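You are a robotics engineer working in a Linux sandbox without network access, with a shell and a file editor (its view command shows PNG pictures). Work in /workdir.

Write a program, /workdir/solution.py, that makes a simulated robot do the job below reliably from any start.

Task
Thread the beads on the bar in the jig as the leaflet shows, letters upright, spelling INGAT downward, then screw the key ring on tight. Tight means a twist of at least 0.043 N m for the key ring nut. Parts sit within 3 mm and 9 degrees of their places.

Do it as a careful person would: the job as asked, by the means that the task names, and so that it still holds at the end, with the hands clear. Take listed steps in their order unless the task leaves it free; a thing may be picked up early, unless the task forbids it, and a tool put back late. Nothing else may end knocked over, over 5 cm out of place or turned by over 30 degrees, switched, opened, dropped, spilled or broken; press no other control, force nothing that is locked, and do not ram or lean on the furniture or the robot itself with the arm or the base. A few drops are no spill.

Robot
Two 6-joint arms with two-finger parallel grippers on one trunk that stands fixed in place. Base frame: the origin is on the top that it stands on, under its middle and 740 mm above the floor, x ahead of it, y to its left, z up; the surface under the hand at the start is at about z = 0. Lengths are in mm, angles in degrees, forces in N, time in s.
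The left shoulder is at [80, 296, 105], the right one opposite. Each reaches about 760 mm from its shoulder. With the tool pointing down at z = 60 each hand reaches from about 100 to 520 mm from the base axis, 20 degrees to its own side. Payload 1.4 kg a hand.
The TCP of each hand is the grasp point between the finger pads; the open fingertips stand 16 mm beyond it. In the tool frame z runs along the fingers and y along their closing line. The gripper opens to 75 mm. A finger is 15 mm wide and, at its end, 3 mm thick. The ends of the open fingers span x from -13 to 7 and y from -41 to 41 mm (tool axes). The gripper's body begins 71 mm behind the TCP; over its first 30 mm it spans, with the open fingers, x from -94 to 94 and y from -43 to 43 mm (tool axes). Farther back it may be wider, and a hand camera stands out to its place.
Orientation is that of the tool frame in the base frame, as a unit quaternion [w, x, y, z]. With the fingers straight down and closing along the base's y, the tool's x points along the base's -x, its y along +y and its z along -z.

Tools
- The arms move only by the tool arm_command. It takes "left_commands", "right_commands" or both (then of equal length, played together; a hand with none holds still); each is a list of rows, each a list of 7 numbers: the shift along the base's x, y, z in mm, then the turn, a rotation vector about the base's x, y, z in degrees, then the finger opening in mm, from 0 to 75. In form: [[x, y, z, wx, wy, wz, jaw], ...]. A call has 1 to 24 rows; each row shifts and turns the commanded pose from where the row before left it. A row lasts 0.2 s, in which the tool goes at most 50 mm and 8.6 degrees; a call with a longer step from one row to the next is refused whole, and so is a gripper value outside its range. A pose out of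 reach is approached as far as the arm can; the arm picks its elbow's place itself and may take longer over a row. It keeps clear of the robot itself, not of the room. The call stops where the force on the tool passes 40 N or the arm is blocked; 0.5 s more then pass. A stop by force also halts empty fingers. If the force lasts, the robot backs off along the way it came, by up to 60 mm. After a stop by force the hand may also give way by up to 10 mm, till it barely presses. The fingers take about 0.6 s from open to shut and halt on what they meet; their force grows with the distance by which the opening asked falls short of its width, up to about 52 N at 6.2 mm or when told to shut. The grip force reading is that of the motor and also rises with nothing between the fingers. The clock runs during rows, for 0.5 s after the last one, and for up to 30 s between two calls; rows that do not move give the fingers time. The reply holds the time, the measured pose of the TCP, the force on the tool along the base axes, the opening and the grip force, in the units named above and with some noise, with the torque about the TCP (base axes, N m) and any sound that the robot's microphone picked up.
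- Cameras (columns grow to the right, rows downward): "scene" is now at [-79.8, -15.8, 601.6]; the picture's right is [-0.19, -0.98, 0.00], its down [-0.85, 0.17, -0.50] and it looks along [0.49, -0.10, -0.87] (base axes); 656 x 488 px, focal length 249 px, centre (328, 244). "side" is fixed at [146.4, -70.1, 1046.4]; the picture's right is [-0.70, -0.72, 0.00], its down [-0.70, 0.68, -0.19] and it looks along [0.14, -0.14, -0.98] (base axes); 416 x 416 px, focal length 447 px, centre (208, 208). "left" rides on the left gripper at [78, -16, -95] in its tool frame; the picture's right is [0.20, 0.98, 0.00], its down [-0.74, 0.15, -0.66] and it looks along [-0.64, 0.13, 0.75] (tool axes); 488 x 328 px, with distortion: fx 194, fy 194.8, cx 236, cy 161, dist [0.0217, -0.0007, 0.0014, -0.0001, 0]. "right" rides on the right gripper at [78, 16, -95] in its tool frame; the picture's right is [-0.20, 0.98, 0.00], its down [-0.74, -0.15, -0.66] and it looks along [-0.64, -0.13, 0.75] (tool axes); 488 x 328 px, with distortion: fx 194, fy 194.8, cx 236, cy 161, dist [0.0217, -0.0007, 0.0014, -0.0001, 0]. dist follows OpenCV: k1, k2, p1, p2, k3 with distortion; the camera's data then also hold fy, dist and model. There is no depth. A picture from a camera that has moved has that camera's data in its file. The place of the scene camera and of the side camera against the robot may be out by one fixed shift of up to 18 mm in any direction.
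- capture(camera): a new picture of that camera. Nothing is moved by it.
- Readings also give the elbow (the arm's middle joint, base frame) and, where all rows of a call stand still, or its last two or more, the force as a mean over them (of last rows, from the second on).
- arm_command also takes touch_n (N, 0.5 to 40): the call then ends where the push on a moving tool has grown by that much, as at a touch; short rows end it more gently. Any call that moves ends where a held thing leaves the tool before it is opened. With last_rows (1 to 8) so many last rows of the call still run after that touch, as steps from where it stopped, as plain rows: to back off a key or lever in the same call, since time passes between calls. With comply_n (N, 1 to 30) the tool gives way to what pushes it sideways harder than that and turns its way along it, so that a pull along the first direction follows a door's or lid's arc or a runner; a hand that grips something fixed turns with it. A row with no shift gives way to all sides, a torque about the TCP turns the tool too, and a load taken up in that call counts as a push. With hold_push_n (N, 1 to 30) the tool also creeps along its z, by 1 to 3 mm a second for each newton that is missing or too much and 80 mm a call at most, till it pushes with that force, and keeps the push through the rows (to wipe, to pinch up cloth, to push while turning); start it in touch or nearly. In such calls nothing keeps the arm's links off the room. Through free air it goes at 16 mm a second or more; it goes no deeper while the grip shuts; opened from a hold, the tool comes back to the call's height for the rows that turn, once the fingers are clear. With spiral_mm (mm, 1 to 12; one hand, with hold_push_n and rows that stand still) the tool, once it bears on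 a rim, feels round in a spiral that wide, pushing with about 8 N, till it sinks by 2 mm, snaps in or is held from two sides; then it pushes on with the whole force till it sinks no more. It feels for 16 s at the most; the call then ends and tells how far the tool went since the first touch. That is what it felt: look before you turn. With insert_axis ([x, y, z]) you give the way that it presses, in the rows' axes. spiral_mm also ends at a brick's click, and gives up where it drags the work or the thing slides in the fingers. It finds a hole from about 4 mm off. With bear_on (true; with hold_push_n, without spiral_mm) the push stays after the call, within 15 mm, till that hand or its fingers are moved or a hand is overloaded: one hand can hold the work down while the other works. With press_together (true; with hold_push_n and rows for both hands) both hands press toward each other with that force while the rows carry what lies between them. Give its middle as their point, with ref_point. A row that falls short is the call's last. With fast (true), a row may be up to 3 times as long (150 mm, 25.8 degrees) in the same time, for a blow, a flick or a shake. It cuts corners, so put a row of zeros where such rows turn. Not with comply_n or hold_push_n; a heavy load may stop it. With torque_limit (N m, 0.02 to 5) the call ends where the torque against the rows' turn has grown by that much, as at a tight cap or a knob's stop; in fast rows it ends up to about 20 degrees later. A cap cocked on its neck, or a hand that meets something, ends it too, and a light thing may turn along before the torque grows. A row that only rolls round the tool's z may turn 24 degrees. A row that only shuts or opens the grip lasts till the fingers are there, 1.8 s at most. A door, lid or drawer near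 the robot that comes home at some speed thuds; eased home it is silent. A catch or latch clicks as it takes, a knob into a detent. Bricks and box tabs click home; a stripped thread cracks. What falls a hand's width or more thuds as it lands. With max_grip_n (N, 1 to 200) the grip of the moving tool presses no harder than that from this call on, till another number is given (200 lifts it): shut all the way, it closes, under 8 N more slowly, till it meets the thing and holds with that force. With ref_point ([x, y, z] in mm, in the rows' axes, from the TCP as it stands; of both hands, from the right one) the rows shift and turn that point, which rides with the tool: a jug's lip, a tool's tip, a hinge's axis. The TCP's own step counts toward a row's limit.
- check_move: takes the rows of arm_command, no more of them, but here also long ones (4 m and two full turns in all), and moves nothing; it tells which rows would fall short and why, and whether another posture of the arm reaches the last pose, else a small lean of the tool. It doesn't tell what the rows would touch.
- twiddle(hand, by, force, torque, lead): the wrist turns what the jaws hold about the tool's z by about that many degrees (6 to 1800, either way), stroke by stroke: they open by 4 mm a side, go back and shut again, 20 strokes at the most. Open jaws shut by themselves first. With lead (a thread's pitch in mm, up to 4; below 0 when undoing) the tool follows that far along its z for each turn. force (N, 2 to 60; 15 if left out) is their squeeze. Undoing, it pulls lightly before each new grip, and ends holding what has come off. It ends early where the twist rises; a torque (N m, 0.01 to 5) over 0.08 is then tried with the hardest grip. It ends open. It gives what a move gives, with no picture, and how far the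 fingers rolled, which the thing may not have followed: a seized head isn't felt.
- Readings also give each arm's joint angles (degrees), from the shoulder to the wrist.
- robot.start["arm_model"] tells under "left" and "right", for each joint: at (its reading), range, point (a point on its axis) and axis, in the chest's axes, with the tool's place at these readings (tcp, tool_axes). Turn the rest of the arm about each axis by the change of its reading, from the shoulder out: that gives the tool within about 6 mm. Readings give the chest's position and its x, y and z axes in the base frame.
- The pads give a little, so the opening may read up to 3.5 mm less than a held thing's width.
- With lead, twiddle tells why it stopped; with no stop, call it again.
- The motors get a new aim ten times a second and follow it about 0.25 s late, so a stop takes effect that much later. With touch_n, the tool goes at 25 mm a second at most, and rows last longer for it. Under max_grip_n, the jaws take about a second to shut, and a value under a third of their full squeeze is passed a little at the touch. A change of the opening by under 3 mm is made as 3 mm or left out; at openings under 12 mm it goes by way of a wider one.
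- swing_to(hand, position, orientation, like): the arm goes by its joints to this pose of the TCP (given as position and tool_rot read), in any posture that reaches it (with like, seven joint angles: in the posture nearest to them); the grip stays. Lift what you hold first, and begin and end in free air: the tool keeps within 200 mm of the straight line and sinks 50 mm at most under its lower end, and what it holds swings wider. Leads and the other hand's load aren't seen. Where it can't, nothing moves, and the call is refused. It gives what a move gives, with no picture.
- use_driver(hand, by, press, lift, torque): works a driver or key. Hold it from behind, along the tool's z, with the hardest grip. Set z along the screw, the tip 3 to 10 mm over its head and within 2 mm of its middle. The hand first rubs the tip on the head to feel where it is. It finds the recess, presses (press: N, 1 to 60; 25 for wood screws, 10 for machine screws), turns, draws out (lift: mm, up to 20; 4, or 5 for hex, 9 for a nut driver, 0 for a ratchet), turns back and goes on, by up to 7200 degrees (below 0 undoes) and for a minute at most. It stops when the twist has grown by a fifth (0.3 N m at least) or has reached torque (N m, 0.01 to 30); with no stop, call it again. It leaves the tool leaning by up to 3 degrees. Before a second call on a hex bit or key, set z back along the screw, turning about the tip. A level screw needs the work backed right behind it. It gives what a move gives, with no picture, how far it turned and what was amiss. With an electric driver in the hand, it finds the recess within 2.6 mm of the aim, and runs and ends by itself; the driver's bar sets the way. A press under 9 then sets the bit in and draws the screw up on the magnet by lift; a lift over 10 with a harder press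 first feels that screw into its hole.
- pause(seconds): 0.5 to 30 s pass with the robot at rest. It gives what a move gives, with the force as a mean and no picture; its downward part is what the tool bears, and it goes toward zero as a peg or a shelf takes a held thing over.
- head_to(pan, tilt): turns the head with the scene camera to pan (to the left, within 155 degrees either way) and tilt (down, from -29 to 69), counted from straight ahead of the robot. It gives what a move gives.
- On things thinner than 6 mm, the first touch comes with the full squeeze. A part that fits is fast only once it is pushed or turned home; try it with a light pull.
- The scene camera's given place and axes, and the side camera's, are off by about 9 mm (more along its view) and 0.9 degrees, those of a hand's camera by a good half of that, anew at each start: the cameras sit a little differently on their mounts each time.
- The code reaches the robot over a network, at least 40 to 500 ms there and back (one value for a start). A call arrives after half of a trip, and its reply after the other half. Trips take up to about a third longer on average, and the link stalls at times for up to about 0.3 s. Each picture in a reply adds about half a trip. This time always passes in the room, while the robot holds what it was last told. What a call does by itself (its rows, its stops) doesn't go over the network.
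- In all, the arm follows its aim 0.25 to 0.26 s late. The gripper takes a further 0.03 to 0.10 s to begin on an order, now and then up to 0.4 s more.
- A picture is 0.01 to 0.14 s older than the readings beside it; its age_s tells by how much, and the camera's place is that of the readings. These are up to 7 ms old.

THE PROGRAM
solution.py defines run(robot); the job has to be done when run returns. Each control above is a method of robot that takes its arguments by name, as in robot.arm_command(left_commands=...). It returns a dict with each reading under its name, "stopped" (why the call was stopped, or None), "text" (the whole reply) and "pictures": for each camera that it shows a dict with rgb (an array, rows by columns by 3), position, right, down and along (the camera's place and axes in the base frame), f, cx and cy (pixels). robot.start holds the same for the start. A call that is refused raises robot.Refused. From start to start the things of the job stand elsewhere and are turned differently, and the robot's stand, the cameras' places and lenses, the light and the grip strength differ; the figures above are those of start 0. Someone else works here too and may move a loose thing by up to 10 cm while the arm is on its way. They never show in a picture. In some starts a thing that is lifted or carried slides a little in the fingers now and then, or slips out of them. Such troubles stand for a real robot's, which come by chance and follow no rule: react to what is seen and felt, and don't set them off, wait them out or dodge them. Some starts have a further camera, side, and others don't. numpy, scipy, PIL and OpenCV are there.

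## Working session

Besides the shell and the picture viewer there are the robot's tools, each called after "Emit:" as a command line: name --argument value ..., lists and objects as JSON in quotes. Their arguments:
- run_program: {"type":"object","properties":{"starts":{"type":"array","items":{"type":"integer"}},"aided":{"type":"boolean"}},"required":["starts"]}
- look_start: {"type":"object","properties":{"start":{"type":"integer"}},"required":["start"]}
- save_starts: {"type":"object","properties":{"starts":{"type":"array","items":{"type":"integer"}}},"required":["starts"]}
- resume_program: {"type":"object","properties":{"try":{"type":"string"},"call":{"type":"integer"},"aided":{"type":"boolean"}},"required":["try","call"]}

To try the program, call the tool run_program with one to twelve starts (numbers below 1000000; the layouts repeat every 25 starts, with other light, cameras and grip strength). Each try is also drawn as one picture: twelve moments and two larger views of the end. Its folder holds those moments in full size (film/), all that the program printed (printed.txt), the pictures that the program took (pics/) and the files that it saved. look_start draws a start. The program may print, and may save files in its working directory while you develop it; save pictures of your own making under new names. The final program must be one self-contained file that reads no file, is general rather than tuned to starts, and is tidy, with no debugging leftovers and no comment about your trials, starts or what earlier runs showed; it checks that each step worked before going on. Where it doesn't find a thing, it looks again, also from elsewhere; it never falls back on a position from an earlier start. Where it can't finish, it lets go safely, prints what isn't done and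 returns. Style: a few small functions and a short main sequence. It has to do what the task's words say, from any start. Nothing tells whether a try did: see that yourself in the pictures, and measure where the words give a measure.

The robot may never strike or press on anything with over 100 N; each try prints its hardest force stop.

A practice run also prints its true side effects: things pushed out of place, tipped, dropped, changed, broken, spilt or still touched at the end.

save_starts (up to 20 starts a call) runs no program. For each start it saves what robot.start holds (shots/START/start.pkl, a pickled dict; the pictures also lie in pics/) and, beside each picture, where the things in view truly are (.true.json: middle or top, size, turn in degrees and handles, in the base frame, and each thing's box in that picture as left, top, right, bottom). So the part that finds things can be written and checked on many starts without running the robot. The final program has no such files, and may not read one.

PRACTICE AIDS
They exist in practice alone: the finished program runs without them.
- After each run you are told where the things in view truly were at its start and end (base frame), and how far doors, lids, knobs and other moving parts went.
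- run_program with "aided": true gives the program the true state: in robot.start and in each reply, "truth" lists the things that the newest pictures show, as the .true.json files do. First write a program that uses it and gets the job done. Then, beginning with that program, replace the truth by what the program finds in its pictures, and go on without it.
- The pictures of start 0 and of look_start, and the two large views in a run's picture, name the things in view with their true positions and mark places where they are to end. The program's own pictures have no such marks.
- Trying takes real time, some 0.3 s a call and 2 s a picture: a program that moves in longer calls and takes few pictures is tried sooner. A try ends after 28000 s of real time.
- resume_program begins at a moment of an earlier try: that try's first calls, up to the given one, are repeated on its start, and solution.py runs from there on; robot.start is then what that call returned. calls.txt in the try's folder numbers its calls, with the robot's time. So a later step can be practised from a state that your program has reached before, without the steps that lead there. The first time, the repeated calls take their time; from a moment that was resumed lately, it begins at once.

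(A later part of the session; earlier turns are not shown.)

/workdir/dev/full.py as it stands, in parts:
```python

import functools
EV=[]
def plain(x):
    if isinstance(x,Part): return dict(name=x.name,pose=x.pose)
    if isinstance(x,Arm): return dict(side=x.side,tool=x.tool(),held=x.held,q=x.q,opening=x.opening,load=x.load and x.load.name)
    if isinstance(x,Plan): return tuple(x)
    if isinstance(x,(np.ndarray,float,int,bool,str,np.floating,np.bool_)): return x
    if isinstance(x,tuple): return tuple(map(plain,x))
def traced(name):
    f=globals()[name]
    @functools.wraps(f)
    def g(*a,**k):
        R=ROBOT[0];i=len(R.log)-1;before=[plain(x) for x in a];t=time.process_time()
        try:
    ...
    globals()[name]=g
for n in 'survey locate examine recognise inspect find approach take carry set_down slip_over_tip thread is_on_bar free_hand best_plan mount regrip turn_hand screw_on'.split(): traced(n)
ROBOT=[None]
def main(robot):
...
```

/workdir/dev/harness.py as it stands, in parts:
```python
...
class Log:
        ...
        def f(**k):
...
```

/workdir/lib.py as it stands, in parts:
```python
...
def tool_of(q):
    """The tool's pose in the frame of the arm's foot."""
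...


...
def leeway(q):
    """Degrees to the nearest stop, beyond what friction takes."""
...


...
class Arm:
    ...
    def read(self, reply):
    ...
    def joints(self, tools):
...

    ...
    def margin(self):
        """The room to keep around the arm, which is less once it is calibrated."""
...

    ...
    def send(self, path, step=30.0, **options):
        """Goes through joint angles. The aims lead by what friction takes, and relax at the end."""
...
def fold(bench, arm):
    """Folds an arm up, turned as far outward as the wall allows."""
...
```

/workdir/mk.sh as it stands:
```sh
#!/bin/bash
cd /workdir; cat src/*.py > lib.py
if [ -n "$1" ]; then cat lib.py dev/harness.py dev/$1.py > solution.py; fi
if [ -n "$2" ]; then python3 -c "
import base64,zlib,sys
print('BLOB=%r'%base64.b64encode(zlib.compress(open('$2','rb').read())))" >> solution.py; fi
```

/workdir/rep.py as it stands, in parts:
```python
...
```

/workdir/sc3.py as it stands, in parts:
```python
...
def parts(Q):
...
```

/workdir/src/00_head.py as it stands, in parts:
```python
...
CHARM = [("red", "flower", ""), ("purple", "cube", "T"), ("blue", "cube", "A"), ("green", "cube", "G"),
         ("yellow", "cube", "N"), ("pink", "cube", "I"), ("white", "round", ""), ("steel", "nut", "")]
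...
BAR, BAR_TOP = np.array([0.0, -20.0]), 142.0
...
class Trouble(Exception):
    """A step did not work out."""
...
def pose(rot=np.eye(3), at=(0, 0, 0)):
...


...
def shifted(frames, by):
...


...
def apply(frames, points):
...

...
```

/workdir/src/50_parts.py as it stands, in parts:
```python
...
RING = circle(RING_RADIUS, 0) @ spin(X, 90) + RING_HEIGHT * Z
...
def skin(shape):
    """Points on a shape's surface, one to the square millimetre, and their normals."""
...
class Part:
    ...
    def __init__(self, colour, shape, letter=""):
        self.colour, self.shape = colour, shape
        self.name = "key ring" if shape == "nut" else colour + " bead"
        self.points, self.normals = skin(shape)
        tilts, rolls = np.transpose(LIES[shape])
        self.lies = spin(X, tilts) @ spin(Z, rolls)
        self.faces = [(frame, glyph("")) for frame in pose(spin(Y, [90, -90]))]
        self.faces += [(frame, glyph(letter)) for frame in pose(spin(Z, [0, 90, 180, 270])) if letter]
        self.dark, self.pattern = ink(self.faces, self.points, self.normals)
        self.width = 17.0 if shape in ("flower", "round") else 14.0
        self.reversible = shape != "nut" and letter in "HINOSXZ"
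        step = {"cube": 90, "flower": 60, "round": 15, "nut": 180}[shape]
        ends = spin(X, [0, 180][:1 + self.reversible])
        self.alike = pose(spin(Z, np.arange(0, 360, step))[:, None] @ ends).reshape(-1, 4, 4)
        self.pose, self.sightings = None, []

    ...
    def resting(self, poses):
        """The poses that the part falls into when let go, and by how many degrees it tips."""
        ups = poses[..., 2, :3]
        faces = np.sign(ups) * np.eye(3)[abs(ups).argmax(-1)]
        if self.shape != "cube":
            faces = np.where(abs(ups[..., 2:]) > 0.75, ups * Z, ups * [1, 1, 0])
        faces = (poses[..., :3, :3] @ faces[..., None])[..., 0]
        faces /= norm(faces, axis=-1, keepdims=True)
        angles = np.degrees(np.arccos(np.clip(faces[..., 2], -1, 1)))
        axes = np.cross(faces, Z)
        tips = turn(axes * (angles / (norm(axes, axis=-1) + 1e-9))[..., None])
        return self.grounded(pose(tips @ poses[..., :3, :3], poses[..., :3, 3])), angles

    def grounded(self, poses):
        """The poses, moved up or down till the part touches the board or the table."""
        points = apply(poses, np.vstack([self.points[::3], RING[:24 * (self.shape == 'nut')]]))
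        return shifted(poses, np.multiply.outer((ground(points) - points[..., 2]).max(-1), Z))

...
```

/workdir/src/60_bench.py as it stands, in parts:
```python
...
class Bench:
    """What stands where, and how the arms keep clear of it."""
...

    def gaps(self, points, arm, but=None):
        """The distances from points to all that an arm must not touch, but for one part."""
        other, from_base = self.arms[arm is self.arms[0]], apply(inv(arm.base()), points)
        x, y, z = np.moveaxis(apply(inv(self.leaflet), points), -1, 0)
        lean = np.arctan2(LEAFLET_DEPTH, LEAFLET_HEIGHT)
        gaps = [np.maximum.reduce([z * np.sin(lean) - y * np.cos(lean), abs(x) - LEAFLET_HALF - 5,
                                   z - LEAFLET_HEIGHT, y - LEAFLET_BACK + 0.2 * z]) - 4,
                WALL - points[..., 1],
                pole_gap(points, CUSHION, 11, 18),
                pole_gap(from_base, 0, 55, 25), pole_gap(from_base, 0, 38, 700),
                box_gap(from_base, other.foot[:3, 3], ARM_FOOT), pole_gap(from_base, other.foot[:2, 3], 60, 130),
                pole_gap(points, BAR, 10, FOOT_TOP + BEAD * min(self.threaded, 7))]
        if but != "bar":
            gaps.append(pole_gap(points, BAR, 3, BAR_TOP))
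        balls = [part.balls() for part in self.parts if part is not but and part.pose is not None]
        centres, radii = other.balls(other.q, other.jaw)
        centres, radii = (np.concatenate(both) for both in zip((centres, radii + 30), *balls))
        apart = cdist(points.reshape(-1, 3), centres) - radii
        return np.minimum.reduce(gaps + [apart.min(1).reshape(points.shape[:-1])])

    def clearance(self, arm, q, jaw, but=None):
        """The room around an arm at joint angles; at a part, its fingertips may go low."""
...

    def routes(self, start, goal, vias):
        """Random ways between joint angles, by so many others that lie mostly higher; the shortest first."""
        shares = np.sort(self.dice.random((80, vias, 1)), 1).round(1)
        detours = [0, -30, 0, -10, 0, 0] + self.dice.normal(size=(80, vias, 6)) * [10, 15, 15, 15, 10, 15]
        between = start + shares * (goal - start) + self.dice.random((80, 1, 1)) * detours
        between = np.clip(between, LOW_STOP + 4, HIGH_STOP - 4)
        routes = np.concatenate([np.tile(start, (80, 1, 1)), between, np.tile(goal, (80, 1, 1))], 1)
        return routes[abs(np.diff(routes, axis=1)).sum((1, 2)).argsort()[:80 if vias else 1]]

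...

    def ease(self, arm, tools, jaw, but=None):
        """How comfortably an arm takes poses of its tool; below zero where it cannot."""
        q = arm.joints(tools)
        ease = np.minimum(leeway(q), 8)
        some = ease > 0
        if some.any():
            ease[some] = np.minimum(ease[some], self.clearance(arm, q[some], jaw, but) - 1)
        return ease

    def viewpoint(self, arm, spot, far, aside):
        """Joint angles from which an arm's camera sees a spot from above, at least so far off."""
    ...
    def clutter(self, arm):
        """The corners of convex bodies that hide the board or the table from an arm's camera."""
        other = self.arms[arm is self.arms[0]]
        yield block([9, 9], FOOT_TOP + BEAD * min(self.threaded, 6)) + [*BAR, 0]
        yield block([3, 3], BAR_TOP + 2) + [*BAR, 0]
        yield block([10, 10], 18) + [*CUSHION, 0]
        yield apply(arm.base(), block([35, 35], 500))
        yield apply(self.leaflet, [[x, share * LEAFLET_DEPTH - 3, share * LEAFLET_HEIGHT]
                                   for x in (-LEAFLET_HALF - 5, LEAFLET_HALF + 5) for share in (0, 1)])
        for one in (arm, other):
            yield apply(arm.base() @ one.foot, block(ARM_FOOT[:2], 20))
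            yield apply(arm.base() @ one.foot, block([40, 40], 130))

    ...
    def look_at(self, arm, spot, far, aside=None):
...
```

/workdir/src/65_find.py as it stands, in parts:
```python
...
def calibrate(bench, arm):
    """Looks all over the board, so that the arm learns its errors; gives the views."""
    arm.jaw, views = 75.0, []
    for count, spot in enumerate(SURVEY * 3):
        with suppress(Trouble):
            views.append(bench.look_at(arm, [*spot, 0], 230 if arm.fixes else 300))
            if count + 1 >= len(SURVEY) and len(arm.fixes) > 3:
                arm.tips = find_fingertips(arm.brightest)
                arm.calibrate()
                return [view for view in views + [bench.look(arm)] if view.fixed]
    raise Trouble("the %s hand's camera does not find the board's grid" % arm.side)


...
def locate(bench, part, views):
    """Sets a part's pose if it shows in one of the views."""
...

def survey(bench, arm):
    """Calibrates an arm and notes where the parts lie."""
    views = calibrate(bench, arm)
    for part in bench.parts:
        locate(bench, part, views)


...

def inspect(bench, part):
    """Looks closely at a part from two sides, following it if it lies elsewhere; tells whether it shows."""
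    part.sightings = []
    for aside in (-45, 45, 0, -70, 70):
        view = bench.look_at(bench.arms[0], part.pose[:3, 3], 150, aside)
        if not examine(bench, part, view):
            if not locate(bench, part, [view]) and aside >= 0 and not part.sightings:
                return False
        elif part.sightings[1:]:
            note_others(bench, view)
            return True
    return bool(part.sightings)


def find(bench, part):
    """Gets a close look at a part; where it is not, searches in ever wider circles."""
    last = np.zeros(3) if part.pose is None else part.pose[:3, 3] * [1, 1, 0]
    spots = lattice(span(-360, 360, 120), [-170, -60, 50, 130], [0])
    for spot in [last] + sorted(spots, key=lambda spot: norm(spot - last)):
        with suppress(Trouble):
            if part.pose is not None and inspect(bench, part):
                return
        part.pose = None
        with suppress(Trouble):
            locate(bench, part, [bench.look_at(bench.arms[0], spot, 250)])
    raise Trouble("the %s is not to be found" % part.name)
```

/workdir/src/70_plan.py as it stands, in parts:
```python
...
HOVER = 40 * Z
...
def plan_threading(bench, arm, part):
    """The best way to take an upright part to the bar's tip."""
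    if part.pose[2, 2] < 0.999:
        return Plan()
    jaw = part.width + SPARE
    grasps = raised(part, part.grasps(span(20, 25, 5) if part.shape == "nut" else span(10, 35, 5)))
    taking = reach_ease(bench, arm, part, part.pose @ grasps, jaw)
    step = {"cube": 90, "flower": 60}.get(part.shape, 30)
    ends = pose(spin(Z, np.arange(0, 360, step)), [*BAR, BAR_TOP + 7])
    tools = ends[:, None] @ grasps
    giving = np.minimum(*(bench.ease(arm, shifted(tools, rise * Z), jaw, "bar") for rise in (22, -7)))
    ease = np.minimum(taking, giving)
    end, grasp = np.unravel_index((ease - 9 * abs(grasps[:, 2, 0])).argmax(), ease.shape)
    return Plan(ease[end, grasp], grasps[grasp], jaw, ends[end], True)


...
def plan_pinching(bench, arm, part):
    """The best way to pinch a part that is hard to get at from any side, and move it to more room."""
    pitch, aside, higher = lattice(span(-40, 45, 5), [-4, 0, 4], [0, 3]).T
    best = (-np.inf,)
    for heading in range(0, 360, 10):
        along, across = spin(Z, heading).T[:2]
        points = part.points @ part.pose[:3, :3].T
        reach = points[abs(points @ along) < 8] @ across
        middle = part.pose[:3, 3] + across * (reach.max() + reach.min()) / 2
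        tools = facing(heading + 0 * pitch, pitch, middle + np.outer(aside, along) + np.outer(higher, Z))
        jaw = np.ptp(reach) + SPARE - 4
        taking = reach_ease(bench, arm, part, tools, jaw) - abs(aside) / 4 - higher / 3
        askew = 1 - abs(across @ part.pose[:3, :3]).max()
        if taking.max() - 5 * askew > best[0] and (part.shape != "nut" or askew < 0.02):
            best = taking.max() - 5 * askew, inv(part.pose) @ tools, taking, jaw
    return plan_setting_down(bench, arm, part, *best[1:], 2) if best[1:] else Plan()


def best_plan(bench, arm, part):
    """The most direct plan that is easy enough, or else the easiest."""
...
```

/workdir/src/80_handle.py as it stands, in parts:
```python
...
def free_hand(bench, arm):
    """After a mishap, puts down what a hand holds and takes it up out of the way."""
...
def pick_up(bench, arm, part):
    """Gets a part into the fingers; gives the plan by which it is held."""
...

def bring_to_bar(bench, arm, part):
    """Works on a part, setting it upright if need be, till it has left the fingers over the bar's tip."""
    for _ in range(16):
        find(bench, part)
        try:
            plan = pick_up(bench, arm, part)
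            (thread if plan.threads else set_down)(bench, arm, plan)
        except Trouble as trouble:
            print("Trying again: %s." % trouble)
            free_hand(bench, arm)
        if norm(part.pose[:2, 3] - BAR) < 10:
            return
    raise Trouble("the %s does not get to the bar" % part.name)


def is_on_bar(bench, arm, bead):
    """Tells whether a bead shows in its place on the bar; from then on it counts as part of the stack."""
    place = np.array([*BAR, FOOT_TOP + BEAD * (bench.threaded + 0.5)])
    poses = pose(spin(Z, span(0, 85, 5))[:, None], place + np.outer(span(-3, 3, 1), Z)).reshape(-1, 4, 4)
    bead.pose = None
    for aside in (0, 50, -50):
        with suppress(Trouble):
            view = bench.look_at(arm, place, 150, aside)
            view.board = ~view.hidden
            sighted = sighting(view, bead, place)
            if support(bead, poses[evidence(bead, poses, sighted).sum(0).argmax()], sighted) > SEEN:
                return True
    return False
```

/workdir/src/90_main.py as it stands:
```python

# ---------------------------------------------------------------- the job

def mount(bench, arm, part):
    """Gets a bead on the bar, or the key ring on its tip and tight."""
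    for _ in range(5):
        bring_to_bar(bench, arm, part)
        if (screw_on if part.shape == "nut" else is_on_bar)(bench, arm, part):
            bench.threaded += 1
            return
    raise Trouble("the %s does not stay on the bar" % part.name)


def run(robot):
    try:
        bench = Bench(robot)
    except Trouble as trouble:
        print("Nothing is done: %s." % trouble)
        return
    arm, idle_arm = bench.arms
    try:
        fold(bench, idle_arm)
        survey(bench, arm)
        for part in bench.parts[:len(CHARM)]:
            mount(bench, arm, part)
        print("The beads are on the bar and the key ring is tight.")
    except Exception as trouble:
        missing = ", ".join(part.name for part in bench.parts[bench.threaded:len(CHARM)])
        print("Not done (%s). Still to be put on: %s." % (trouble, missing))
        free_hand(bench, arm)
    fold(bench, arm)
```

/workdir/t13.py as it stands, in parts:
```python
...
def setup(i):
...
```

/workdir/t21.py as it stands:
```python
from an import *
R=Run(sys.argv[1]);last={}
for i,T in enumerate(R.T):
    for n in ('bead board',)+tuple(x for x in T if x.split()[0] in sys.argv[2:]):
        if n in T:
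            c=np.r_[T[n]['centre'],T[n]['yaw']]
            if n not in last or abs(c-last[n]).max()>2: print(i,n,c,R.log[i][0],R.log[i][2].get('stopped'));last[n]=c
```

```bash
cd /workdir && export OMP_NUM_THREADS=1 OPENBLAS_NUM_THREADS=1; python3 - <<'EOF'
def sub(p,a,b):
    s=open(p).read();assert s.count(a)==1,(p,a,s.count(a));open(p,'w').write(s.replace(a,b))
p='src/50_parts.py'
sub(p,'''        self.points, self.normals = skin(shape)
''','''        self.points, self.normals = skin(shape)
        self.hull = np.vstack([self.points[::3], RING]) if shape == "nut" else self.points[::3]
''')
sub(p,'''        points = apply(poses, np.vstack([self.points[::3], RING[:24 * (self.shape == 'nut')]]))
''','''        points = apply(poses, self.hull)
''')
sub(p,'''            faces = np.where(abs(ups[..., 2:]) > 0.75, ups * Z, ups * [1, 1, 0])
''','''            roll = (abs(ups[..., 1:2]) / 2 if self.shape == "nut" else 1) * X + Y
            faces = np.where(abs(ups[..., 2:]) > 0.75, ups * Z, np.clip(ups, -roll, roll) + 1e-9)
''')
p='src/70_plan.py'
sub(p,"points = part.points @ part.pose[:3, :3].T","points = part.hull @ part.pose[:3, :3].T")
p='src/60_bench.py'
s=open(p).read()
a=s.index("    def routes(self");b=s.index("    def ease(self")
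s=s[:a]+'''    def route(self, start, goal, is_free):
        """A way between joint angles. Trees grow from both ends, through ever wider detours, till they meet."""
        def link(tree, q):
            for way in (tree[0], min(tree, key=lambda way: norm(way[-1] - q))):
                if is_free(way[-1], q):
                    tree.append(way + [q])
                    return way

        widths, trees = np.linspace(0.1, 1.6, 500)[:, None] ** 0.7, ([[start]], [[goal]])
        detours = [0, -20, 0, -10, 0, 0] + self.dice.normal(size=(500, 6)) * [12, 18, 22, 20, 15, 25]
        vias = start + self.dice.uniform(-0.1, 1.1, widths.shape) * (goal - start) + widths * detours
        for q in [goal, *vias[leeway(vias) > 2]]:
            there, back = (is_free(q, q) and link(tree, q) for tree in trees)
            if there and back:
                return there[1:] + [q] + back[::-1]

    def travel(self, arm, goal):
        """Moves an arm to joint angles. Toward the ends of the way, it may have as little room as there."""
        def is_free(one, other, count=6):
            q = np.linspace(one, other, count)
            room = (ends_room + 0.15 * cdist(tool_of(q)[:, :3, 3], tool_of(ends)[:, :3, 3])).min(1)
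            return (all(self.clearance(arm, q, jaw) >= np.minimum(room, arm.margin()))
                    and (count > abs(other - one).max() * 1.5 or is_free(one, other, 3 * count)))

        if leeway(goal) < -3:
            raise Trouble("out of the %s arm's reach" % arm.side)
        jaw, ends = max(arm.jaw, arm.opening), np.array([arm.q, goal])
        ends_room = self.clearance(arm, ends, jaw) - 2
        route = self.route(*ends, is_free)
        if not route:
            raise Trouble("no free way for the %s arm" % arm.side)
        if not arm.send(np.repeat(route, 2, 0)[:-1], step=15 if arm.load else 30):
            raise Trouble("the %s arm was stopped: %s" % (arm.side, arm.stopped))

'''+s[b:]
open(p,'w').write(s)
EOF
./mk.sh; python3 t12.py 3 16 17 22 1 5 6 15
cat > t28.py <<'EOF'
from t13 import *
old={};exec(''.join(open(f'src_old6/{f}').read() for f in sorted(os.listdir('src_old6'))),old)
def folded(b,a):
    a.send=lambda path,**k:(setattr(a,"q",path[-1]),setattr(a,'path',np.array(path)),True)[2];fold(b,a)
for i in map(int,sys.argv[1:]):
    b=setup(i);[folded(b,a) for a in b.arms];a=b.arms[0];a.fixes=[0]*5;b.threaded=7
    b.routes=lambda *x:old['Bench'].routes(b,*x)
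    qs=[]
    for p in b.parts[4:8]:
        if p.pose is None: continue
        for aside in (-45,45,0,-70,70)[:5 if p.shape=='nut' else 1]:
            qs.append(b.viewpoint(a,p.pose[:3,3],150,aside))
        P=best_plan(b,a,p);qs.append(a.joints(shifted(p.pose@P.grasp,HOVER)))
    a.jaw=a.opening=50
    for name,f in(('old',old['Bench'].travel),('new',Bench.travel)):
        o=[];t0=time.time()
        for q0,q1 in zip(qs,qs[1:]):
            a.q=q0
            try: f(b,a,q1);w=np.vstack([q0,a.path]);o.append('%d:%.1f'%(len(np.unique(w,axis=0))-2,abs(np.diff(w,axis=0)).sum()/abs(q1-q0).sum()))
            except Exception as e: o.append('FAIL' if 'way' in str(e) else repr(e))
        print(i,name,' '.join(o),'t',round(time.time()-t0,1))
EOF
python3 t28.py 16 3 17 0 6
```

```text
1 [216. 258.] 510.0 green:Mp8 T8 | white:M5 T8 | steel:M8 T5 1.6
3 [257. 170.] 496.0 steel:Mp8 M6 T5 1.0
5 [247. 359.] 630.0 blue:Mp8 M8 T8 | steel:M8 M8 T5 1.5
6 [126. 294.] 479.0 purple:Mp8 T8 | green:M5 T8 | pink:Mp7 T8 | steel:M8 T5 2.2
15 [282. 290.] 517.0 steel:M3 M7 T5 0.7
16 [291. 212.] 505.0 pink:M2 T8 | steel:Mp8 M8 T5 1.2
17 [167. 423.] 373.0 steel:Mp8 M8 T5 1.2
22 [179. 286.] 444.0 steel:Mp8 M8 T5 1.0
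16 old 0:1.0 0:1.0 1:1.0 2:1.1 0:1.0 1:1.0 FAIL 2:1.4 0:1.0 1:1.3 0:1.0 t 3.1
16 new 0:1.0 0:1.0 1:1.0 1:1.0 0:1.0 1:1.0 1:1.5 1:1.6 0:1.0 1:1.3 0:1.0 t 2.6
3 old 1:1.1 1:1.0 0:1.0 0:1.0 0:1.0 1:1.0 2:1.6 2:1.6 0:1.0 1:1.3 1:1.2 t 1.9
3 new 1:1.0 1:1.1 0:1.0 0:1.0 0:1.0 1:1.0 1:1.5 2:1.4 0:1.0 1:1.3 1:1.0 t 2.3
17 old 0:1.0 0:1.0 0:1.0 0:1.0 1:1.0 1:1.1 1:1.3 0:1.0 1:1.0 1:1.3 1:1.3 t 0.5
17 new 0:1.0 0:1.0 0:1.0 0:1.0 1:1.1 2:1.2 1:1.1 0:1.0 1:1.1 1:1.1 3:1.3 t 0.9
0 old 0:1.0 0:1.0 0:1.0 0:1.0 1:1.0 0:1.0 1:1.0 0:1.0 0:1.0 0:1.0 0:1.0 t 0.1
0 new 0:1.0 0:1.0 0:1.0 0:1.0 1:1.1 0:1.0 1:1.2 0:1.0 0:1.0 0:1.0 0:1.0 t 0.3
6 old 0:1.0 1:1.0 1:1.8 1:1.0 0:1.0 1:1.1 1:1.0 0:1.0 1:1.0 1:1.2 1:1.0 t 0.8
6 new 0:1.0 1:1.1 4:2.4 2:1.1 0:1.0 2:1.3 1:1.1 0:1.0 1:1.1 2:1.2 1:1.1 t 1.1
```

```bash
cd /workdir && export OMP_NUM_THREADS=1 OPENBLAS_NUM_THREADS=1; python3 - <<'EOF'
def sub(p,a,b):
    s=open(p).read();assert s.count(a)==1,(p,a,s.count(a));open(p,'w').write(s.replace(a,b))
p='src/60_bench.py'
sub(p,'''    def gaps(self, points''','''    def other(self, arm):
        return self.arms[arm is self.arms[0]]

    def gaps(self, points''')
sub(p,"other, from_base = self.arms[arm is self.arms[0]], apply","other, from_base = self.other(arm), apply")
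sub(p,'''        other = self.arms[arm is self.arms[0]]
        yield''','''        yield''')
sub(p,"for one in (arm, other):","for one in self.arms:")
p='src/65_find.py'
sub(p,'''        with suppress(Trouble):
            if bench.clearance(arm, folded, 75) > 30:
                return bench.travel(arm, folded)
''','''        if abs(arm.q - folded).max() < 6:
            return
        with suppress(Trouble):
            if bench.clearance(arm, folded, 75) > 30:
                return bench.travel(arm, folded)
''')
sub(p,'''def survey(bench, arm):
    """Calibrates an arm and notes where the parts lie."""
    views = calibrate(bench, arm)
    for part in bench.parts:
        locate(bench, part, views)
''','''def get_ready(bench, arm):
    """Folds the other arm away; the first time, calibrates this one and notes where the parts lie."""
    fold(bench, bench.other(arm))
    if arm.tips is None:
        views = calibrate(bench, arm)
        for part in bench.parts[bench.threaded:]:
            locate(bench, part, views)
''')
sub(p,"def inspect(bench, part):","def inspect(bench, arm, part):")
sub(p,"bench.look_at(bench.arms[0], part.pose[:3, 3], 150, aside)","bench.look_at(arm, part.pose[:3, 3], 150, aside)")
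sub(p,"def find(bench, part):","def find(bench, arm, part):")
sub(p,"inspect(bench, part):\n                return","inspect(bench, arm, part):\n                return")
sub(p,"[bench.look_at(bench.arms[0], spot, 250)]","[bench.look_at(arm, spot, 250)]")
p='src/70_plan.py'
sub(p,"    if part.pose[2, 2] < 0.999:\n","    if part.pose[2, 2] < 0.999 or arm is not bench.arms[0]:\n")
p='src/80_handle.py'
s=open(p).read();a=s.index("def bring_to_bar");b=s.index("def is_on_bar")
s=s[:a]+'''def choose_arm(bench, part, mishaps):
    """The arm that threads; but after each two mishaps the other one, unless it stands too far off."""
    arm, helper = bench.arms
    place = np.zeros(2) if part.pose is None else part.pose[:2, 3]
    return helper if mishaps % 3 == 2 and norm(place - helper.stand[:2, 3]) < 600 else arm


def bring_to_bar(bench, part):
    """Works on a part, setting it upright if need be, till it has left the fingers over the bar's tip."""
    mishaps = 0
    for _ in range(16):
        arm = choose_arm(bench, part, mishaps)
        try:
            get_ready(bench, arm)
            find(bench, arm, part)
            plan = pick_up(bench, arm, part)
            (thread if plan.threads else set_down)(bench, arm, plan)
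            mishaps = 0
        except Trouble as trouble:
            print("Trying again: %s." % trouble)
            mishaps += 1
            free_hand(bench, arm)
        if part.pose is None and mishaps > 3:
            break
        if part.pose is not None and norm(part.pose[:2, 3] - BAR) < 10:
            return
    raise Trouble("the %s does not get to the bar" % part.name)


'''+s[b:]
open(p,'w').write(s)
open('src/90_main.py','w').write('''

# ---------------------------------------------------------------- the job

def mount(bench, part):
    """Gets a bead on the bar, or the key ring on its tip and tight."""
    for _ in range(5):
        bring_to_bar(bench, part)
        if (screw_on if part.shape == "nut" else is_on_bar)(bench, bench.arms[0], part):
            bench.threaded += 1
            return
    raise Trouble("the %s does not stay on the bar" % part.name)


def run(robot):
    try:
        bench = Bench(robot)
    except Trouble as trouble:
        print("Nothing is done: %s." % trouble)
        return
    try:
        get_ready(bench, bench.arms[0])
        for part in bench.parts[:len(CHARM)]:
            mount(bench, part)
        print("The beads are on the bar and the key ring is tight.")
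    except Exception as trouble:
        missing = ", ".join(part.name for part in bench.parts[bench.threaded:len(CHARM)])
        print("Not done (%s). Still to be put on: %s." % (trouble, missing))
    for arm in bench.arms:
        if arm.load:
            free_hand(bench, arm)
        fold(bench, arm)
''')
sub('dev/full.py',"'survey locate","'get_ready locate")
EOF
./mk.sh full; python3 an.py 038_start119 180 260 find,inspect,approach,take,carry,set_down,best_plan,slip_over_tip,thread,examine | cut -c1-200 | head -30;  python3 t21.py 038_start119 white | head -12; python3 t22.py 038_start119 $(seq 188 204) | cut -c1-200
```

```text
184-184F examine white bead True [ -59.7 -128.5    7. ] e[-0.3  0.1  0. ] tilt 0/0 dyaw 1 
186-186u examine white bead True [ -59.9 -128.5    7. ] e[-0.5  0.2  0. ] tilt 0/0 dyaw 6 
181-186u inspect white bead True [ -59.9 -128.5    7. ] e[-0.5  0.2  0. ] tilt 0/0 dyaw 6 
181-186u find white bead None [ -59.9 -128.5    7. ] e[-0.5  0.2  0. ] tilt 0/0 dyaw 6 
186-186u best_plan ease 8.0 threads True jaw 30.0 
188-188F examine white bead True [ -59.9 -128.5    7. ] e[-0.5  0.2  0. ] tilt 0/0 dyaw 6 
190-190u examine white bead True [ -59.8 -128.4    7. ] e[-0.4  0.3  0. ] tilt 0/0 dyaw 5 
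186-190u approach white bead True [ -59.8 -128.4    7. ] e[-0.4  0.3  0. ] tilt 0/0 dyaw 6 
190-202 take  Trouble('the fingers do not get around the white bead')
206-206F examine white bead True [ -59.7 -128.6    7. ] e[-0.3  0.1  0. ] tilt 0/0 dyaw -1 
209-209F examine white bead True [ -59.5 -128.6    7. ] e[-0.1  0.1 -0. ] tilt 0/0 dyaw -3 
204-209F inspect white bead True [ -59.5 -128.6    7. ] e[-0.1  0.1 -0. ] tilt 0/0 dyaw -3 
204-209F find white bead None [ -59.5 -128.6    7. ] e[-0.1  0.1 -0. ] tilt 0/0 dyaw -3 
209-209F best_plan ease 8.0 threads True jaw 30.0 
211-211u examine white bead True [ -59.3 -128.5    7. ] e[ 0.1  0.2 -0. ] tilt 0/0 dyaw -7 
213-213u examine white bead True [ -59.2 -128.4    7. ] e[0.2 0.3 0. ] tilt 0/0 dyaw -9 
209-213u approach white bead True [ -59.2 -128.4    7. ] e[0.2 0.3 0. ] tilt 0/0 dyaw -3 
213-218 take None jaw 15.6 held [ 1.7  0.  13.2] e[ 0.1  0.8 -0. ] tilt 1/1 dyaw -2 true [ -59.4 -110.1   46. ] 
218-220F carry None jaw 15.6 held [ 1.7  0.  13.2] e[-0.4 -0.3  0.1] tilt 0/1 dyaw -2 true [ -0.7  -0.5 162. ] 
222-227 slip_over_tip True jaw 15.6 held [ 1.7  0.  13.2] e[-0.3  0.2  0. ] tilt 1/1 dyaw -2 true [  0.    0.2 139. ] 
218-229 thread  
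233-233F examine key ring True [135.9 -86.2  14.8] e[ 0.4  0.2 -0.2] tilt 90/90 dyaw -1 
235-235F examine key ring True [135.4 -86.3  14.8] e[ 0.   0.4 -0.2] tilt 90/90 dyaw 0 
231-235F inspect key ring True [135.4 -86.3  14.8] e[ 0.   0.4 -0.2] tilt 90/90 dyaw 0 
231-235F find key ring None [135.4 -86.3  14.8] e[ 0.   0.4 -0.2] tilt 90/90 dyaw 0 
235-235F best_plan ease 7.7 threads False jaw 27.0 
237-237F examine key ring True [135.4 -86.3  14.8] e[-0.   0.3 -0.2] tilt 90/90 dyaw -0 
239-239F examine key ring True [135.5 -86.4  14.8] e[ 0.1  0.3 -0.2] tilt 90/90 dyaw -0 
235-239F approach key ring True [135.5 -86.4  14.8] e[ 0.1  0.3 -0.2] tilt 90/90 dyaw -0 
239-243 take None jaw 12.9 held [ 2.4  0.  13.6] e[-0.3  0.2  0.1] tilt 90/90 dyaw 0 true [147.8 -69.8  56. ] 
0 bead board [ 368. -120.   15.  -45.] start None
0 white round bead [ 235. -169.    7.  -44.] start None
218 white round bead [ 234. -170.   46.  -45.] arm_command None
219 white round bead [ 353. -134.  162.  -43.] arm_command None
221 white round bead [ 353. -134.  156.  -43.] arm_command None
223 white round bead [ 354. -134.  153.  -42.] arm_command None
225 white round bead [ 354. -134.  144.  -42.] arm_command None
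227 white round bead [ 354. -134.  139.  -42.] arm_command None
228 white round bead [ 353. -134.  126.  -43.] arm_command None
343 white round bead [ 354. -134.  126.  -48.] arm_command None
188 capture 0 None None None []
189 arm_command 9 [232.9, -167.7, 28.5] [37.5, -13.2, 0.0, 137.9, 40.1, 94.7, 18.0] None []
190 capture 0 None None None []
191 arm_command 6 [233.3, -167.6, 23.8] [37.4, -12.8, 0.0, 138.7, 38.8, 94.7, 18.1] None []
192 arm_command 5 [233.3, -167.6, 23.8] [37.3, -12.6, 0.0, 138.6, 38.9, 94.7, 18.1] None []
193 arm_command 5 [233.3, -167.5, 23.7] [37.3, -12.4, 0.0, 138.5, 39.1, 94.6, 18.2] None []
194 arm_command 5 [233.4, -167.5, 23.9] [37.3, -12.1, 0.0, 138.2, 39.4, 94.6, 18.3] None []
195 arm_command 5 [233.4, -167.4, 23.8] [37.3, -11.8, 0.0, 137.9, 39.6, 94.6, 18.5] None []
196 arm_command 5 [233.2, -167.3, 23.9] [37.3, -12.2, 0.0, 138.2, 39.3, 94.6, 18.7] None []
197 arm_command 5 [233.3, -167.4, 23.8] [37.2, -11.9, 0.0, 138.0, 39.5, 94.6, 18.6] None []
198 arm_command 5 [233.2, -167.5, 23.7] [37.2, -12.6, 0.0, 138.6, 39.0, 94.6, 18.6] None []
199 arm_command 5 [233.2, -167.4, 23.7] [37.2, -12.3, 0.0, 138.4, 39.2, 94.5, 18.6] None []
200 arm_command 5 [233.3, -167.4, 23.7] [37.2, -12.3, 0.0, 138.4, 39.2, 94.5, 18.6] None []
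201 arm_command 5 [233.3, -167.3, 23.8] [37.2, -12.0, 0.0, 138.1, 39.4, 94.5, 18.6] None []
202 arm_command 5 [233.3, -167.3, 23.7] [37.1, -12.0, 0.0, 138.1, 39.4, 94.4, 18.6] None []
203 arm_command 2 [233.3, -167.4, 23.8] [37.1, -12.0, 0.0, 138.1, 39.5, 94.4, 18.6] None []
204 arm_command 9 [233.7, -168.0, 50.1] [37.0, -14.2, 0.0, 133.4, 46.3, 94.5, 18.3] None []
```

Emit:
run_program --starts '[103,116,117,122]' --aided true

```text
start 103: the program ran to its end; ended at 1182 s after 436 calls; force stops 0; side effects: none; picture: runs/039_start103/film.png
truly, at the start (base frame, mm): red flower bead middle [331.0, -55.0, 15.0], turned 2.0 degrees; purple letter bead middle [209.0, 90.0, 15.0], turned -29.0 degrees; blue letter bead middle [375.0, 43.0, 15.0], turned -55.0 degrees; green letter bead middle [353.0, 227.0, 15.0], turned -124.0 degrees; yellow letter bead middle [182.0, -181.0, 15.0], turned 32.0 degrees; pink letter bead middle [491.0, 196.0, 15.0], turned -150.0 degrees; white round bead middle [409.0, 312.0, 15.0], turned 97.0 degrees; key ring nut middle [68.0, -73.0, 15.0], turned -148.0 degrees; orange letter bead middle [407.0, 88.0, 15.0], turned -138.0 degrees; charm bar middle [290.0, 71.0, 76.0], turned -135.0 degrees; teal letter bead middle [223.0, -88.0, 15.0], turned -145.0 degrees; bead board middle [304.0, 57.0, 15.0], turned -135.0 degrees; bead charm leaflet middle [516.0, -124.0, 133.0], turned -131.0 degrees
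truly, at the end (base frame, mm): red flower bead middle [289.0, 71.0, 42.0], turned -25.0 degrees; purple letter bead middle [289.0, 71.0, 56.0], turned 41.0 degrees; blue letter bead middle [290.0, 71.0, 70.0], turned -49.0 degrees; green letter bead middle [289.0, 71.0, 84.0], turned -139.0 degrees; yellow letter bead middle [289.0, 71.0, 98.0], turned 41.0 degrees; pink letter bead middle [289.0, 71.0, 112.0], turned -137.0 degrees; white round bead middle [290.0, 71.0, 126.0], turned 88.0 degrees; key ring nut middle [290.0, 71.0, 154.0], turned -46.0 degrees; teal letter bead middle [223.0, -88.0, 15.0], turned -145.0 degrees; charm bar middle [290.0, 71.0, 76.0], turned -138.0 degrees; bead board middle [304.0, 57.0, 15.0], turned -135.0 degrees; orange letter bead middle [407.0, 88.0, 15.0], turned -138.0 degrees
The beads are on the bar and the key ring is tight.
calls 437 cpu 147

start 116: the program ran to its end; ended at 1718 s after 633 calls; force stops 0; side effects: none; picture: runs/039_start116/film.png
truly, at the start (base frame, mm): red flower bead middle [141.0, -33.0, 15.0], turned 126.0 degrees; purple letter bead middle [436.0, 220.0, 15.0], turned -7.0 degrees; blue letter bead middle [373.0, 13.0, 15.0], turned -62.0 degrees; green letter bead middle [349.0, 134.0, 15.0], turned -33.0 degrees; yellow letter bead middle [396.0, 225.0, 15.0], turned 24.0 degrees; pink letter bead middle [251.0, 81.0, 15.0], turned 151.0 degrees; white round bead middle [495.0, 43.0, 7.0], turned 109.0 degrees; key ring nut middle [60.0, -100.0, 15.0], turned 15.0 degrees; orange letter bead middle [407.0, 88.0, 15.0], turned -138.0 degrees; teal letter bead middle [223.0, -88.0, 15.0], turned -145.0 degrees; charm bar middle [290.0, 71.0, 76.0],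 turned -135.0 degrees; bead board middle [304.0, 57.0, 15.0], turned -135.0 degrees; bead charm leaflet middle [551.0, -89.0, 133.0], turned -129.0 degrees
truly, at the end (base frame, mm): red flower bead middle [290.0, 70.0, 42.0], turned 103.0 degrees; purple letter bead middle [290.0, 71.0, 56.0], turned -51.0 degrees; blue letter bead middle [291.0, 71.0, 70.0], turned 41.0 degrees; green letter bead middle [290.0, 70.0, 84.0], turned 130.0 degrees; yellow letter bead middle [290.0, 71.0, 98.0], turned 42.0 degrees; pink letter bead middle [290.0, 71.0, 112.0], turned 134.0 degrees; white round bead middle [290.0, 71.0, 126.0], turned -11.0 degrees; key ring nut middle [290.0, 70.0, 154.0], turned -49.0 degrees; charm bar middle [290.0, 70.0, 76.0], turned -138.0 degrees; teal letter bead middle [223.0, -89.0, 15.0], turned -145.0 degrees; bead board middle [304.0, 56.0, 15.0], turned -135.0 degrees; orange letter bead middle [407.0, 88.0, 15.0], turned -138.0 degrees
Trying again: the left arm was stopped: stopped in row 19 (left hand): the held thing left the tool; the commanded pose is now the measured one.
Trying again: the left arm was stopped: stopped in row 8 (left hand): the held thing left the tool; the commanded pose is now the measured one.
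Trying again: the fingers do not get around the pink bead.
Trying again: the key ring does not lie still.
The beads are on the bar and the key ring is tight.
calls 634 cpu 234

start 117: the program ran to its end; ended at 1058 s after 397 calls; force stops 0; side effects: none; picture: runs/039_start117/film.png
truly, at the start (base frame, mm): red flower bead middle [420.0, -232.0, 15.0], turned 170.0 degrees; purple letter bead middle [194.0, -200.0, 15.0], turned 131.0 degrees; blue letter bead middle [412.0, -422.0, 15.0], turned 53.0 degrees; green letter bead middle [334.0, -315.0, 15.0], turned -114.0 degrees; yellow letter bead middle [150.0, -148.0, 15.0], turned -137.0 degrees; pink letter bead middle [319.0, -88.0, 15.0], turned -60.0 degrees; white round bead middle [286.0, -57.0, 15.0], turned -68.0 degrees; key ring nut middle [238.0, -259.0, 15.0], turned 105.0 degrees; teal letter bead middle [442.0, -272.0, 15.0], turned -55.0 degrees; charm bar middle [283.0, -205.0, 76.0], turned -45.0 degrees; bead board middle [297.0, -191.0, 15.0], turned -45.0 degrees; orange letter bead middle [265.0, -88.0, 15.0], turned -48.0 degrees; bead charm leaflet middle [524.0, -12.0, 133.0], turned -46.0 degrees
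truly, at the end (base frame, mm): red flower bead middle [283.0, -206.0, 42.0], turned -177.0 degrees; purple letter bead middle [283.0, -205.0, 56.0], turned -137.0 degrees; blue letter bead middle [282.0, -205.0, 70.0], turned 43.0 degrees; green letter bead middle [283.0, -206.0, 84.0], turned -136.0 degrees; yellow letter bead middle [282.0, -205.0, 98.0], turned -134.0 degrees; pink letter bead middle [282.0, -206.0, 112.0], turned -46.0 degrees; white round bead middle [282.0, -206.0, 126.0], turned -69.0 degrees; key ring nut middle [283.0, -205.0, 154.0], turned -137.0 degrees; charm bar middle [283.0, -205.0, 76.0], turned -48.0 degrees; bead board middle [297.0, -191.0, 15.0], turned -45.0 degrees; teal letter bead middle [442.0, -272.0, 15.0], turned -55.0 degrees; orange letter bead middle [265.0, -88.0, 15.0], turned -48.0 degrees; bead charm leaflet middle [524.0, -12.0, 133.0], turned -46.0 degrees
The beads are on the bar and the key ring is tight.
calls 398 cpu 141

start 122: the program ran to its end; ended at 1100 s after 420 calls; force stops 0; side effects: none; picture: runs/039_start122/film.png
truly, at the start (base frame, mm): red flower bead middle [499.0, -368.0, 15.0], turned 177.0 degrees; purple letter bead middle [324.0, -93.0, 15.0], turned -86.0 degrees; blue letter bead middle [130.0, -135.0, 7.0], turned 135.0 degrees; green letter bead middle [206.0, -180.0, 15.0], turned 154.0 degrees; yellow letter bead middle [378.0, -245.0, 15.0], turned -130.0 degrees; pink letter bead middle [111.0, -39.0, 15.0], turned -160.0 degrees; white round bead middle [161.0, 32.0, 15.0], turned -162.0 degrees; key ring nut middle [293.0, -124.0, 15.0], turned 133.0 degrees; teal letter bead middle [477.0, -237.0, 15.0], turned -55.0 degrees; charm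 bar middle [318.0, -170.0, 76.0], turned -45.0 degrees; bead board middle [332.0, -156.0, 15.0], turned -45.0 degrees; orange letter bead middle [301.0, -53.0, 15.0], turned -48.0 degrees; bead charm leaflet middle [520.0, 51.0, 133.0], turned -43.0 degrees
truly, at the end (base frame, mm): red flower bead middle [318.0, -170.0, 42.0], turned -168.0 degrees; purple letter bead middle [318.0, -170.0, 56.0], turned -48.0 degrees; blue letter bead middle [318.0, -170.0, 70.0], turned 134.0 degrees; green letter bead middle [318.0, -170.0, 84.0], turned 133.0 degrees; yellow letter bead middle [318.0, -170.0, 98.0], turned -137.0 degrees; pink letter bead middle [318.0, -170.0, 112.0], turned 132.0 degrees; white round bead middle [319.0, -170.0, 126.0], turned -170.0 degrees; key ring nut middle [318.0, -170.0, 154.0], turned -168.0 degrees; charm bar middle [318.0, -170.0, 76.0], turned -48.0 degrees; bead board middle [332.0, -156.0, 15.0], turned -45.0 degrees; orange letter bead middle [301.0, -53.0, 15.0], turned -48.0 degrees; bead charm leaflet middle [520.0, 51.0, 133.0], turned -43.0 degrees; teal letter bead middle [477.0, -237.0, 15.0], turned -55.0 degrees
The beads are on the bar and the key ring is tight.
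calls 421 cpu 137
```

```bash
cd /workdir && export OMP_NUM_THREADS=1 OPENBLAS_NUM_THREADS=1; python3 rep.py 039 | cut -c1-170; python3 t21.py 039_start116 pink | cut -c1-120| head -40; python3 an.py 039_start116 150 470 find,inspect,approach,take,carry,set_down,best_plan,thread,get_ready | cut -c1-180 | grep -v "inspect.*True\|get_ready *$" | head -70
```

```text
039_start103 436 yaws -10 -4 -4 -4 -4 -2 0 0 | strokes ............TT | takes 10 tips 11111111
039_start116 633 yaws -2/t180 -6 -4 -5 -3 -1 0/t180 0 | strokes ............TT | takes 17 tips 11111111
    32 33 thread the left arm was stopped: stopped in row 19 (left hand): the held thing left the tool; the commanded pose is now the measured one
    182 183 thread the left arm was stopped: stopped in row 8 (left hand): the held thing left the tool; the commanded pose is now the measured one
    309 321 take the fingers do not get around the pink bead
039_start117 397 yaws -12 -2 -2 -1 1 -1 0 0 | strokes ............TT | takes 10 tips 11111111
039_start122 420 yaws -3 -3 -1 -2 -2 -3 0 0 | strokes ............TT | takes 10 tips 11111111
0 bead board [ 304.   57.   15. -135.] start None
0 pink letter bead [251.  81.  15. 151.] start None
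337 pink letter bead [252.  82.  55. 151.] arm_command None
338 pink letter bead [380. 211.  78. 145.] arm_command None
339 pink letter bead [371. 244.  54. 138.] arm_command None
341 pink letter bead [372. 243.  21. 138.] arm_command None
343 pink letter bead [371. 243.  17. 137.] arm_command None
360 pink letter bead [372. 243.  55. 138.] arm_command None
361 pink letter bead [277.  73. 167. 143.] arm_command None
362 pink letter bead [289.  69. 163. 134.] arm_command None
364 pink letter bead [291.  71. 157. 135.] arm_command None
366 pink letter bead [291.  69. 151. 136.] arm_command None
368 pink letter bead [288.  71. 149. 136.] arm_command None
369 pink letter bead [291.  69. 153. 136.] arm_command None
371 pink letter bead [289.  72. 149. 135.] arm_command None
372 pink letter bead [290.  70. 152. 135.] arm_command None
374 pink letter bead [291.  69. 146. 136.] arm_command None
376 pink letter bead [289.  70. 136. 136.] arm_command None
377 pink letter bead [289.  71. 140. 135.] arm_command None
379 pink letter bead [291.  71. 112. 135.] arm_command None
516 pink letter bead [288.  73. 112. 137.] arm_command None
550 pink letter bead [291.  70. 112. 135.] arm_command None
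147-150F carry None jaw 13.8 held [-0.1  0.  11.7] e[-0.9 -0.5  0.2] tilt 0/0 dyaw 1 true [  2.1   0.9 166. ] 
147-167 thread  
169-174F find green bead None [-87.3 -22.7  15. ] e[-1.1 -0.1  0. ] tilt 0/0 dyaw 1 
174-174F best_plan ease 8.0 threads True jaw 27.0 
174-178F approach green bead True [-87.4 -22.8  15. ] e[-1.2 -0.2  0. ] tilt 0/0 dyaw 1 
178-182 take None jaw 13.8 held [ 0.2  0.  12.9] e[-0.4 -0.8  0.6] tilt 0/0 dyaw 1 true [-87.   -1.9  52. ] 
182-183 carry None jaw 0.0 held [ 0.2  0.  12.9] e[ 34.  -30.5 125.1] tilt 11/180 dyaw -5 true [-76.4  56.8  15. ] Trouble('the left arm was stopped: stopped in row 8 (left hand): 
182-183 thread  Trouble('the left arm was stopped: stopped in row 8 (left hand): the held thing left the tool; the commanded pose is now the measured one')
185-192F find green bead None [-77.1  36.7  15. ] e[-0.7 -0.1  0. ] tilt 0/180 dyaw 4 
192-192F best_plan ease 2.2 threads False jaw 27.0 
192-196 approach green bead False [-77.1  36.7  15. ] e[-0.7 -0.1  0. ] tilt 180/180 dyaw 2 
196-196 best_plan ease 4.2 threads False jaw 25.326740834351362 
196-200F approach green bead True [-77.2  36.6  15. ] e[-0.8 -0.2 -0. ] tilt 180/180 dyaw 4 
200-204 take None jaw 13.8 held [-0.8 -0.  18. ] e[ 2.9 -4.   0.7] tilt 180/180 dyaw -23 true [-79.9  61.7  55. ] 
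204-207F carry None jaw 13.8 held [-0.8 -0.  18. ] e[-0.4  0.4  4.7] tilt 97/97 dyaw 35 true [59.4 86.5 51. ] 
204-214 set_down  
214-220F find green bead None [61.6 67.  15. ] e[-0.6  0.5  0. ] tilt 90/90 dyaw 22 
220-220F best_plan ease 8.0 threads False jaw 27.0 
220-225F approach green bead True [61.6 67.  15. ] e[-0.6  0.5  0. ] tilt 90/90 dyaw 22 
225-233 take None jaw 13.5 held [-0.7  0.  14. ] e[-0.9  0.4  0. ] tilt 90/90 dyaw -39 true [61.5 85.8 55. ] 
233-236F carry None jaw 13.5 held [-0.7  0.  14. ] e[-0.8  0.2  0.3] tilt 15/15 dyaw 0 true [101.1   2.3  56. ] 
233-241 set_down  
241-246F find green bead None [ 98.9 -17.3  15. ] e[-0.8  0.4  0. ] tilt 0/0 dyaw 1 
246-246F best_plan ease 8.0 threads True jaw 27.0 
246-250F approach green bead True [ 98.8 -17.2  15. ] e[-0.9  0.4  0. ] tilt 0/0 dyaw 1 
250-255 take None jaw 13.8 held [ 0.4  0.  12.3] e[-0.3  0.2  0.1] tilt 0/0 dyaw 0 true [99.   1.6 53. ] 
255-258F carry None jaw 13.8 held [ 0.4  0.  12.3] e[-0.8 -0.4 -0.2] tilt 1/1 dyaw 0 true [  0.    0.2 165. ] 
255-268 thread  
270-275F find yellow bead None [-184.4  -53.7   15. ] e[-0.6  0.1  0. ] tilt 0/0 dyaw 1 
275-275F best_plan ease 8.0 threads True jaw 27.0 
275-280F approach yellow bead True [-184.4  -53.8   15. ] e[-0.6 -0.   0. ] tilt 0/0 dyaw 1 
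280-285 take None jaw 13.8 held [ 1.6  0.  13.6] e[-0.4  0.5 -0.1] tilt 0/0 dyaw 1 true [-183.8  -35.2   53. ] 
285-288F carry None jaw 13.8 held [ 1.6  0.  13.6] e[-0.9 -0.2 -0. ] tilt 0/0 dyaw 1 true [  2.1   0.9 164. ] 
285-297 thread  
299-304F find pink bead None [ 19.9 -54.8  15. ] e[-0.6 -0.3  0. ] tilt 0/0 dyaw -1 
304-304F best_plan ease 4.5 threads False jaw 27.0 
304-309u approach pink bead True [ 19.8 -54.7  15. ] e[-0.7 -0.3 -0. ] tilt 0/0 dyaw 2 
309-321 take  Trouble('the fingers do not get around the pink bead')
323-329F find pink bead None [ 19.9 -54.8  15. ] e[0.1 0.4 0. ] tilt 0/0 dyaw 1 
329-329F best_plan ease 7.5 threads False jaw 26.753606779290717 
329-333u approach pink bead True [ 19.9 -54.7  15. ] e[0.1 0.4 0. ] tilt 0/0 dyaw 1 
333-337 take None jaw 17.2 held [ 0.3  0.  13.3] e[0.4 0.5 0.5] tilt 0/0 dyaw 1 true [ 18.4 -35.2  55. ] 
337-340u carry None jaw 17.2 held [ 0.3  0.  13.3] e[-1.1  0.7  0.4] tilt 0/0 dyaw 1 true [-179.6  -66.3   54. ] 
337-346 set_down  
346-351F find pink bead None [-179.4  -84.2   15. ] e[0.2 0.7 0. ] tilt 0/0 dyaw 2 
351-351F best_plan ease 8.0 threads True jaw 27.0 
351-355F approach pink bead True [-179.4  -84.2   15. ] e[ 0.2  0.6 -0. ] tilt 0/0 dyaw 1 
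355-360 take None jaw 13.8 held [ 1.3  0.  14. ] e[0.6 0.5 0.4] tilt 0/0 dyaw 1 true [-180.3  -64.1   55. ] 
360-363F carry None jaw 13.8 held [ 1.3  0.  14. ] e[ 0.2 -0.2  0.4] tilt 0/0 dyaw 1 true [  1.4   0.2 163. ] 
360-380 thread  
382-387F find white bead None [-125.7  144.4    7. ] e[0.2 0.1 0. ] tilt 0/180 dyaw 24 
387-387F best_plan ease 7.5 threads True jaw 30.0 
387-391F approach white bead True [-125.6  144.3    7. ] e[ 0.2  0.  -0. ] tilt 0/180 dyaw 24 
391-398 take None jaw 15.6 held [ 1.5  0.  14.7] e[0.3 2.1 1.1] tilt 0/180 dyaw 25 true [-125.9  162.8   45. ] 
398-401F carry None jaw 15.6 held [ 1.5  0.  14.7] e[-0.4  0.1 -0.6] tilt 1/179 dyaw 25 true [ -0.    0.2 169. ] 
398-409 thread  
411-416F find key ring None [275.8 -71.5  14.8] e[-0.1  0.3 -0.2] tilt 90/90 dyaw 3 
416-416F best_plan ease 8.0 threads False jaw 48.48664133049711 
416-422 approach key ring False [271.3 -73.8  14.8] e[-7.  -1.1 -0.2] tilt 90/90 dyaw 15 
422-422 best_plan ease 8.0 threads False jaw 48.56697308002236 
422-426 approach key ring False [271.5 -70.5  14.8] e[-12.7 -21.6  -0.2] tilt 90/90 dyaw 17 
426-426 best_plan ease 0.7 threads False jaw 48.606957003700344 
426-431 approach key ring False [275.4 -71.7  14.8] e[ 0.1 -0.2 -0.2] tilt 90/90 dyaw 0 
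433-439F find key ring None [275.8 -71.8  14.8] e[ 0.3 -0.2 -0.2] tilt 90/90 dyaw 1 
439-439F best_plan ease 8.0 threads False jaw 48.319190286356985 
439-443u approach key ring True [276.2 -70.3  14.8] e[ 0.8  1.2 -0.2] tilt 90/90 dyaw 1 
443-450 take None jaw 38.2 held [ 1.2 12.5 12.2] e[ 1.2  1.6 -0.2] tilt 90/91 dyaw 1 true [280.7 -41.5  53. ] 
450-454F carry None jaw 38.2 held [ 1.2 12.5 12.2] e[-0.3  0.6 -0.2] tilt 90/91 dyaw 0 true [122.3 -16.1  56. ] 
450-459 set_down  
459-463F find key ring None [127.3 -25.1  14.8] e[ 0.1 -0.1 -0.2] tilt 90/90 dyaw 1 
```

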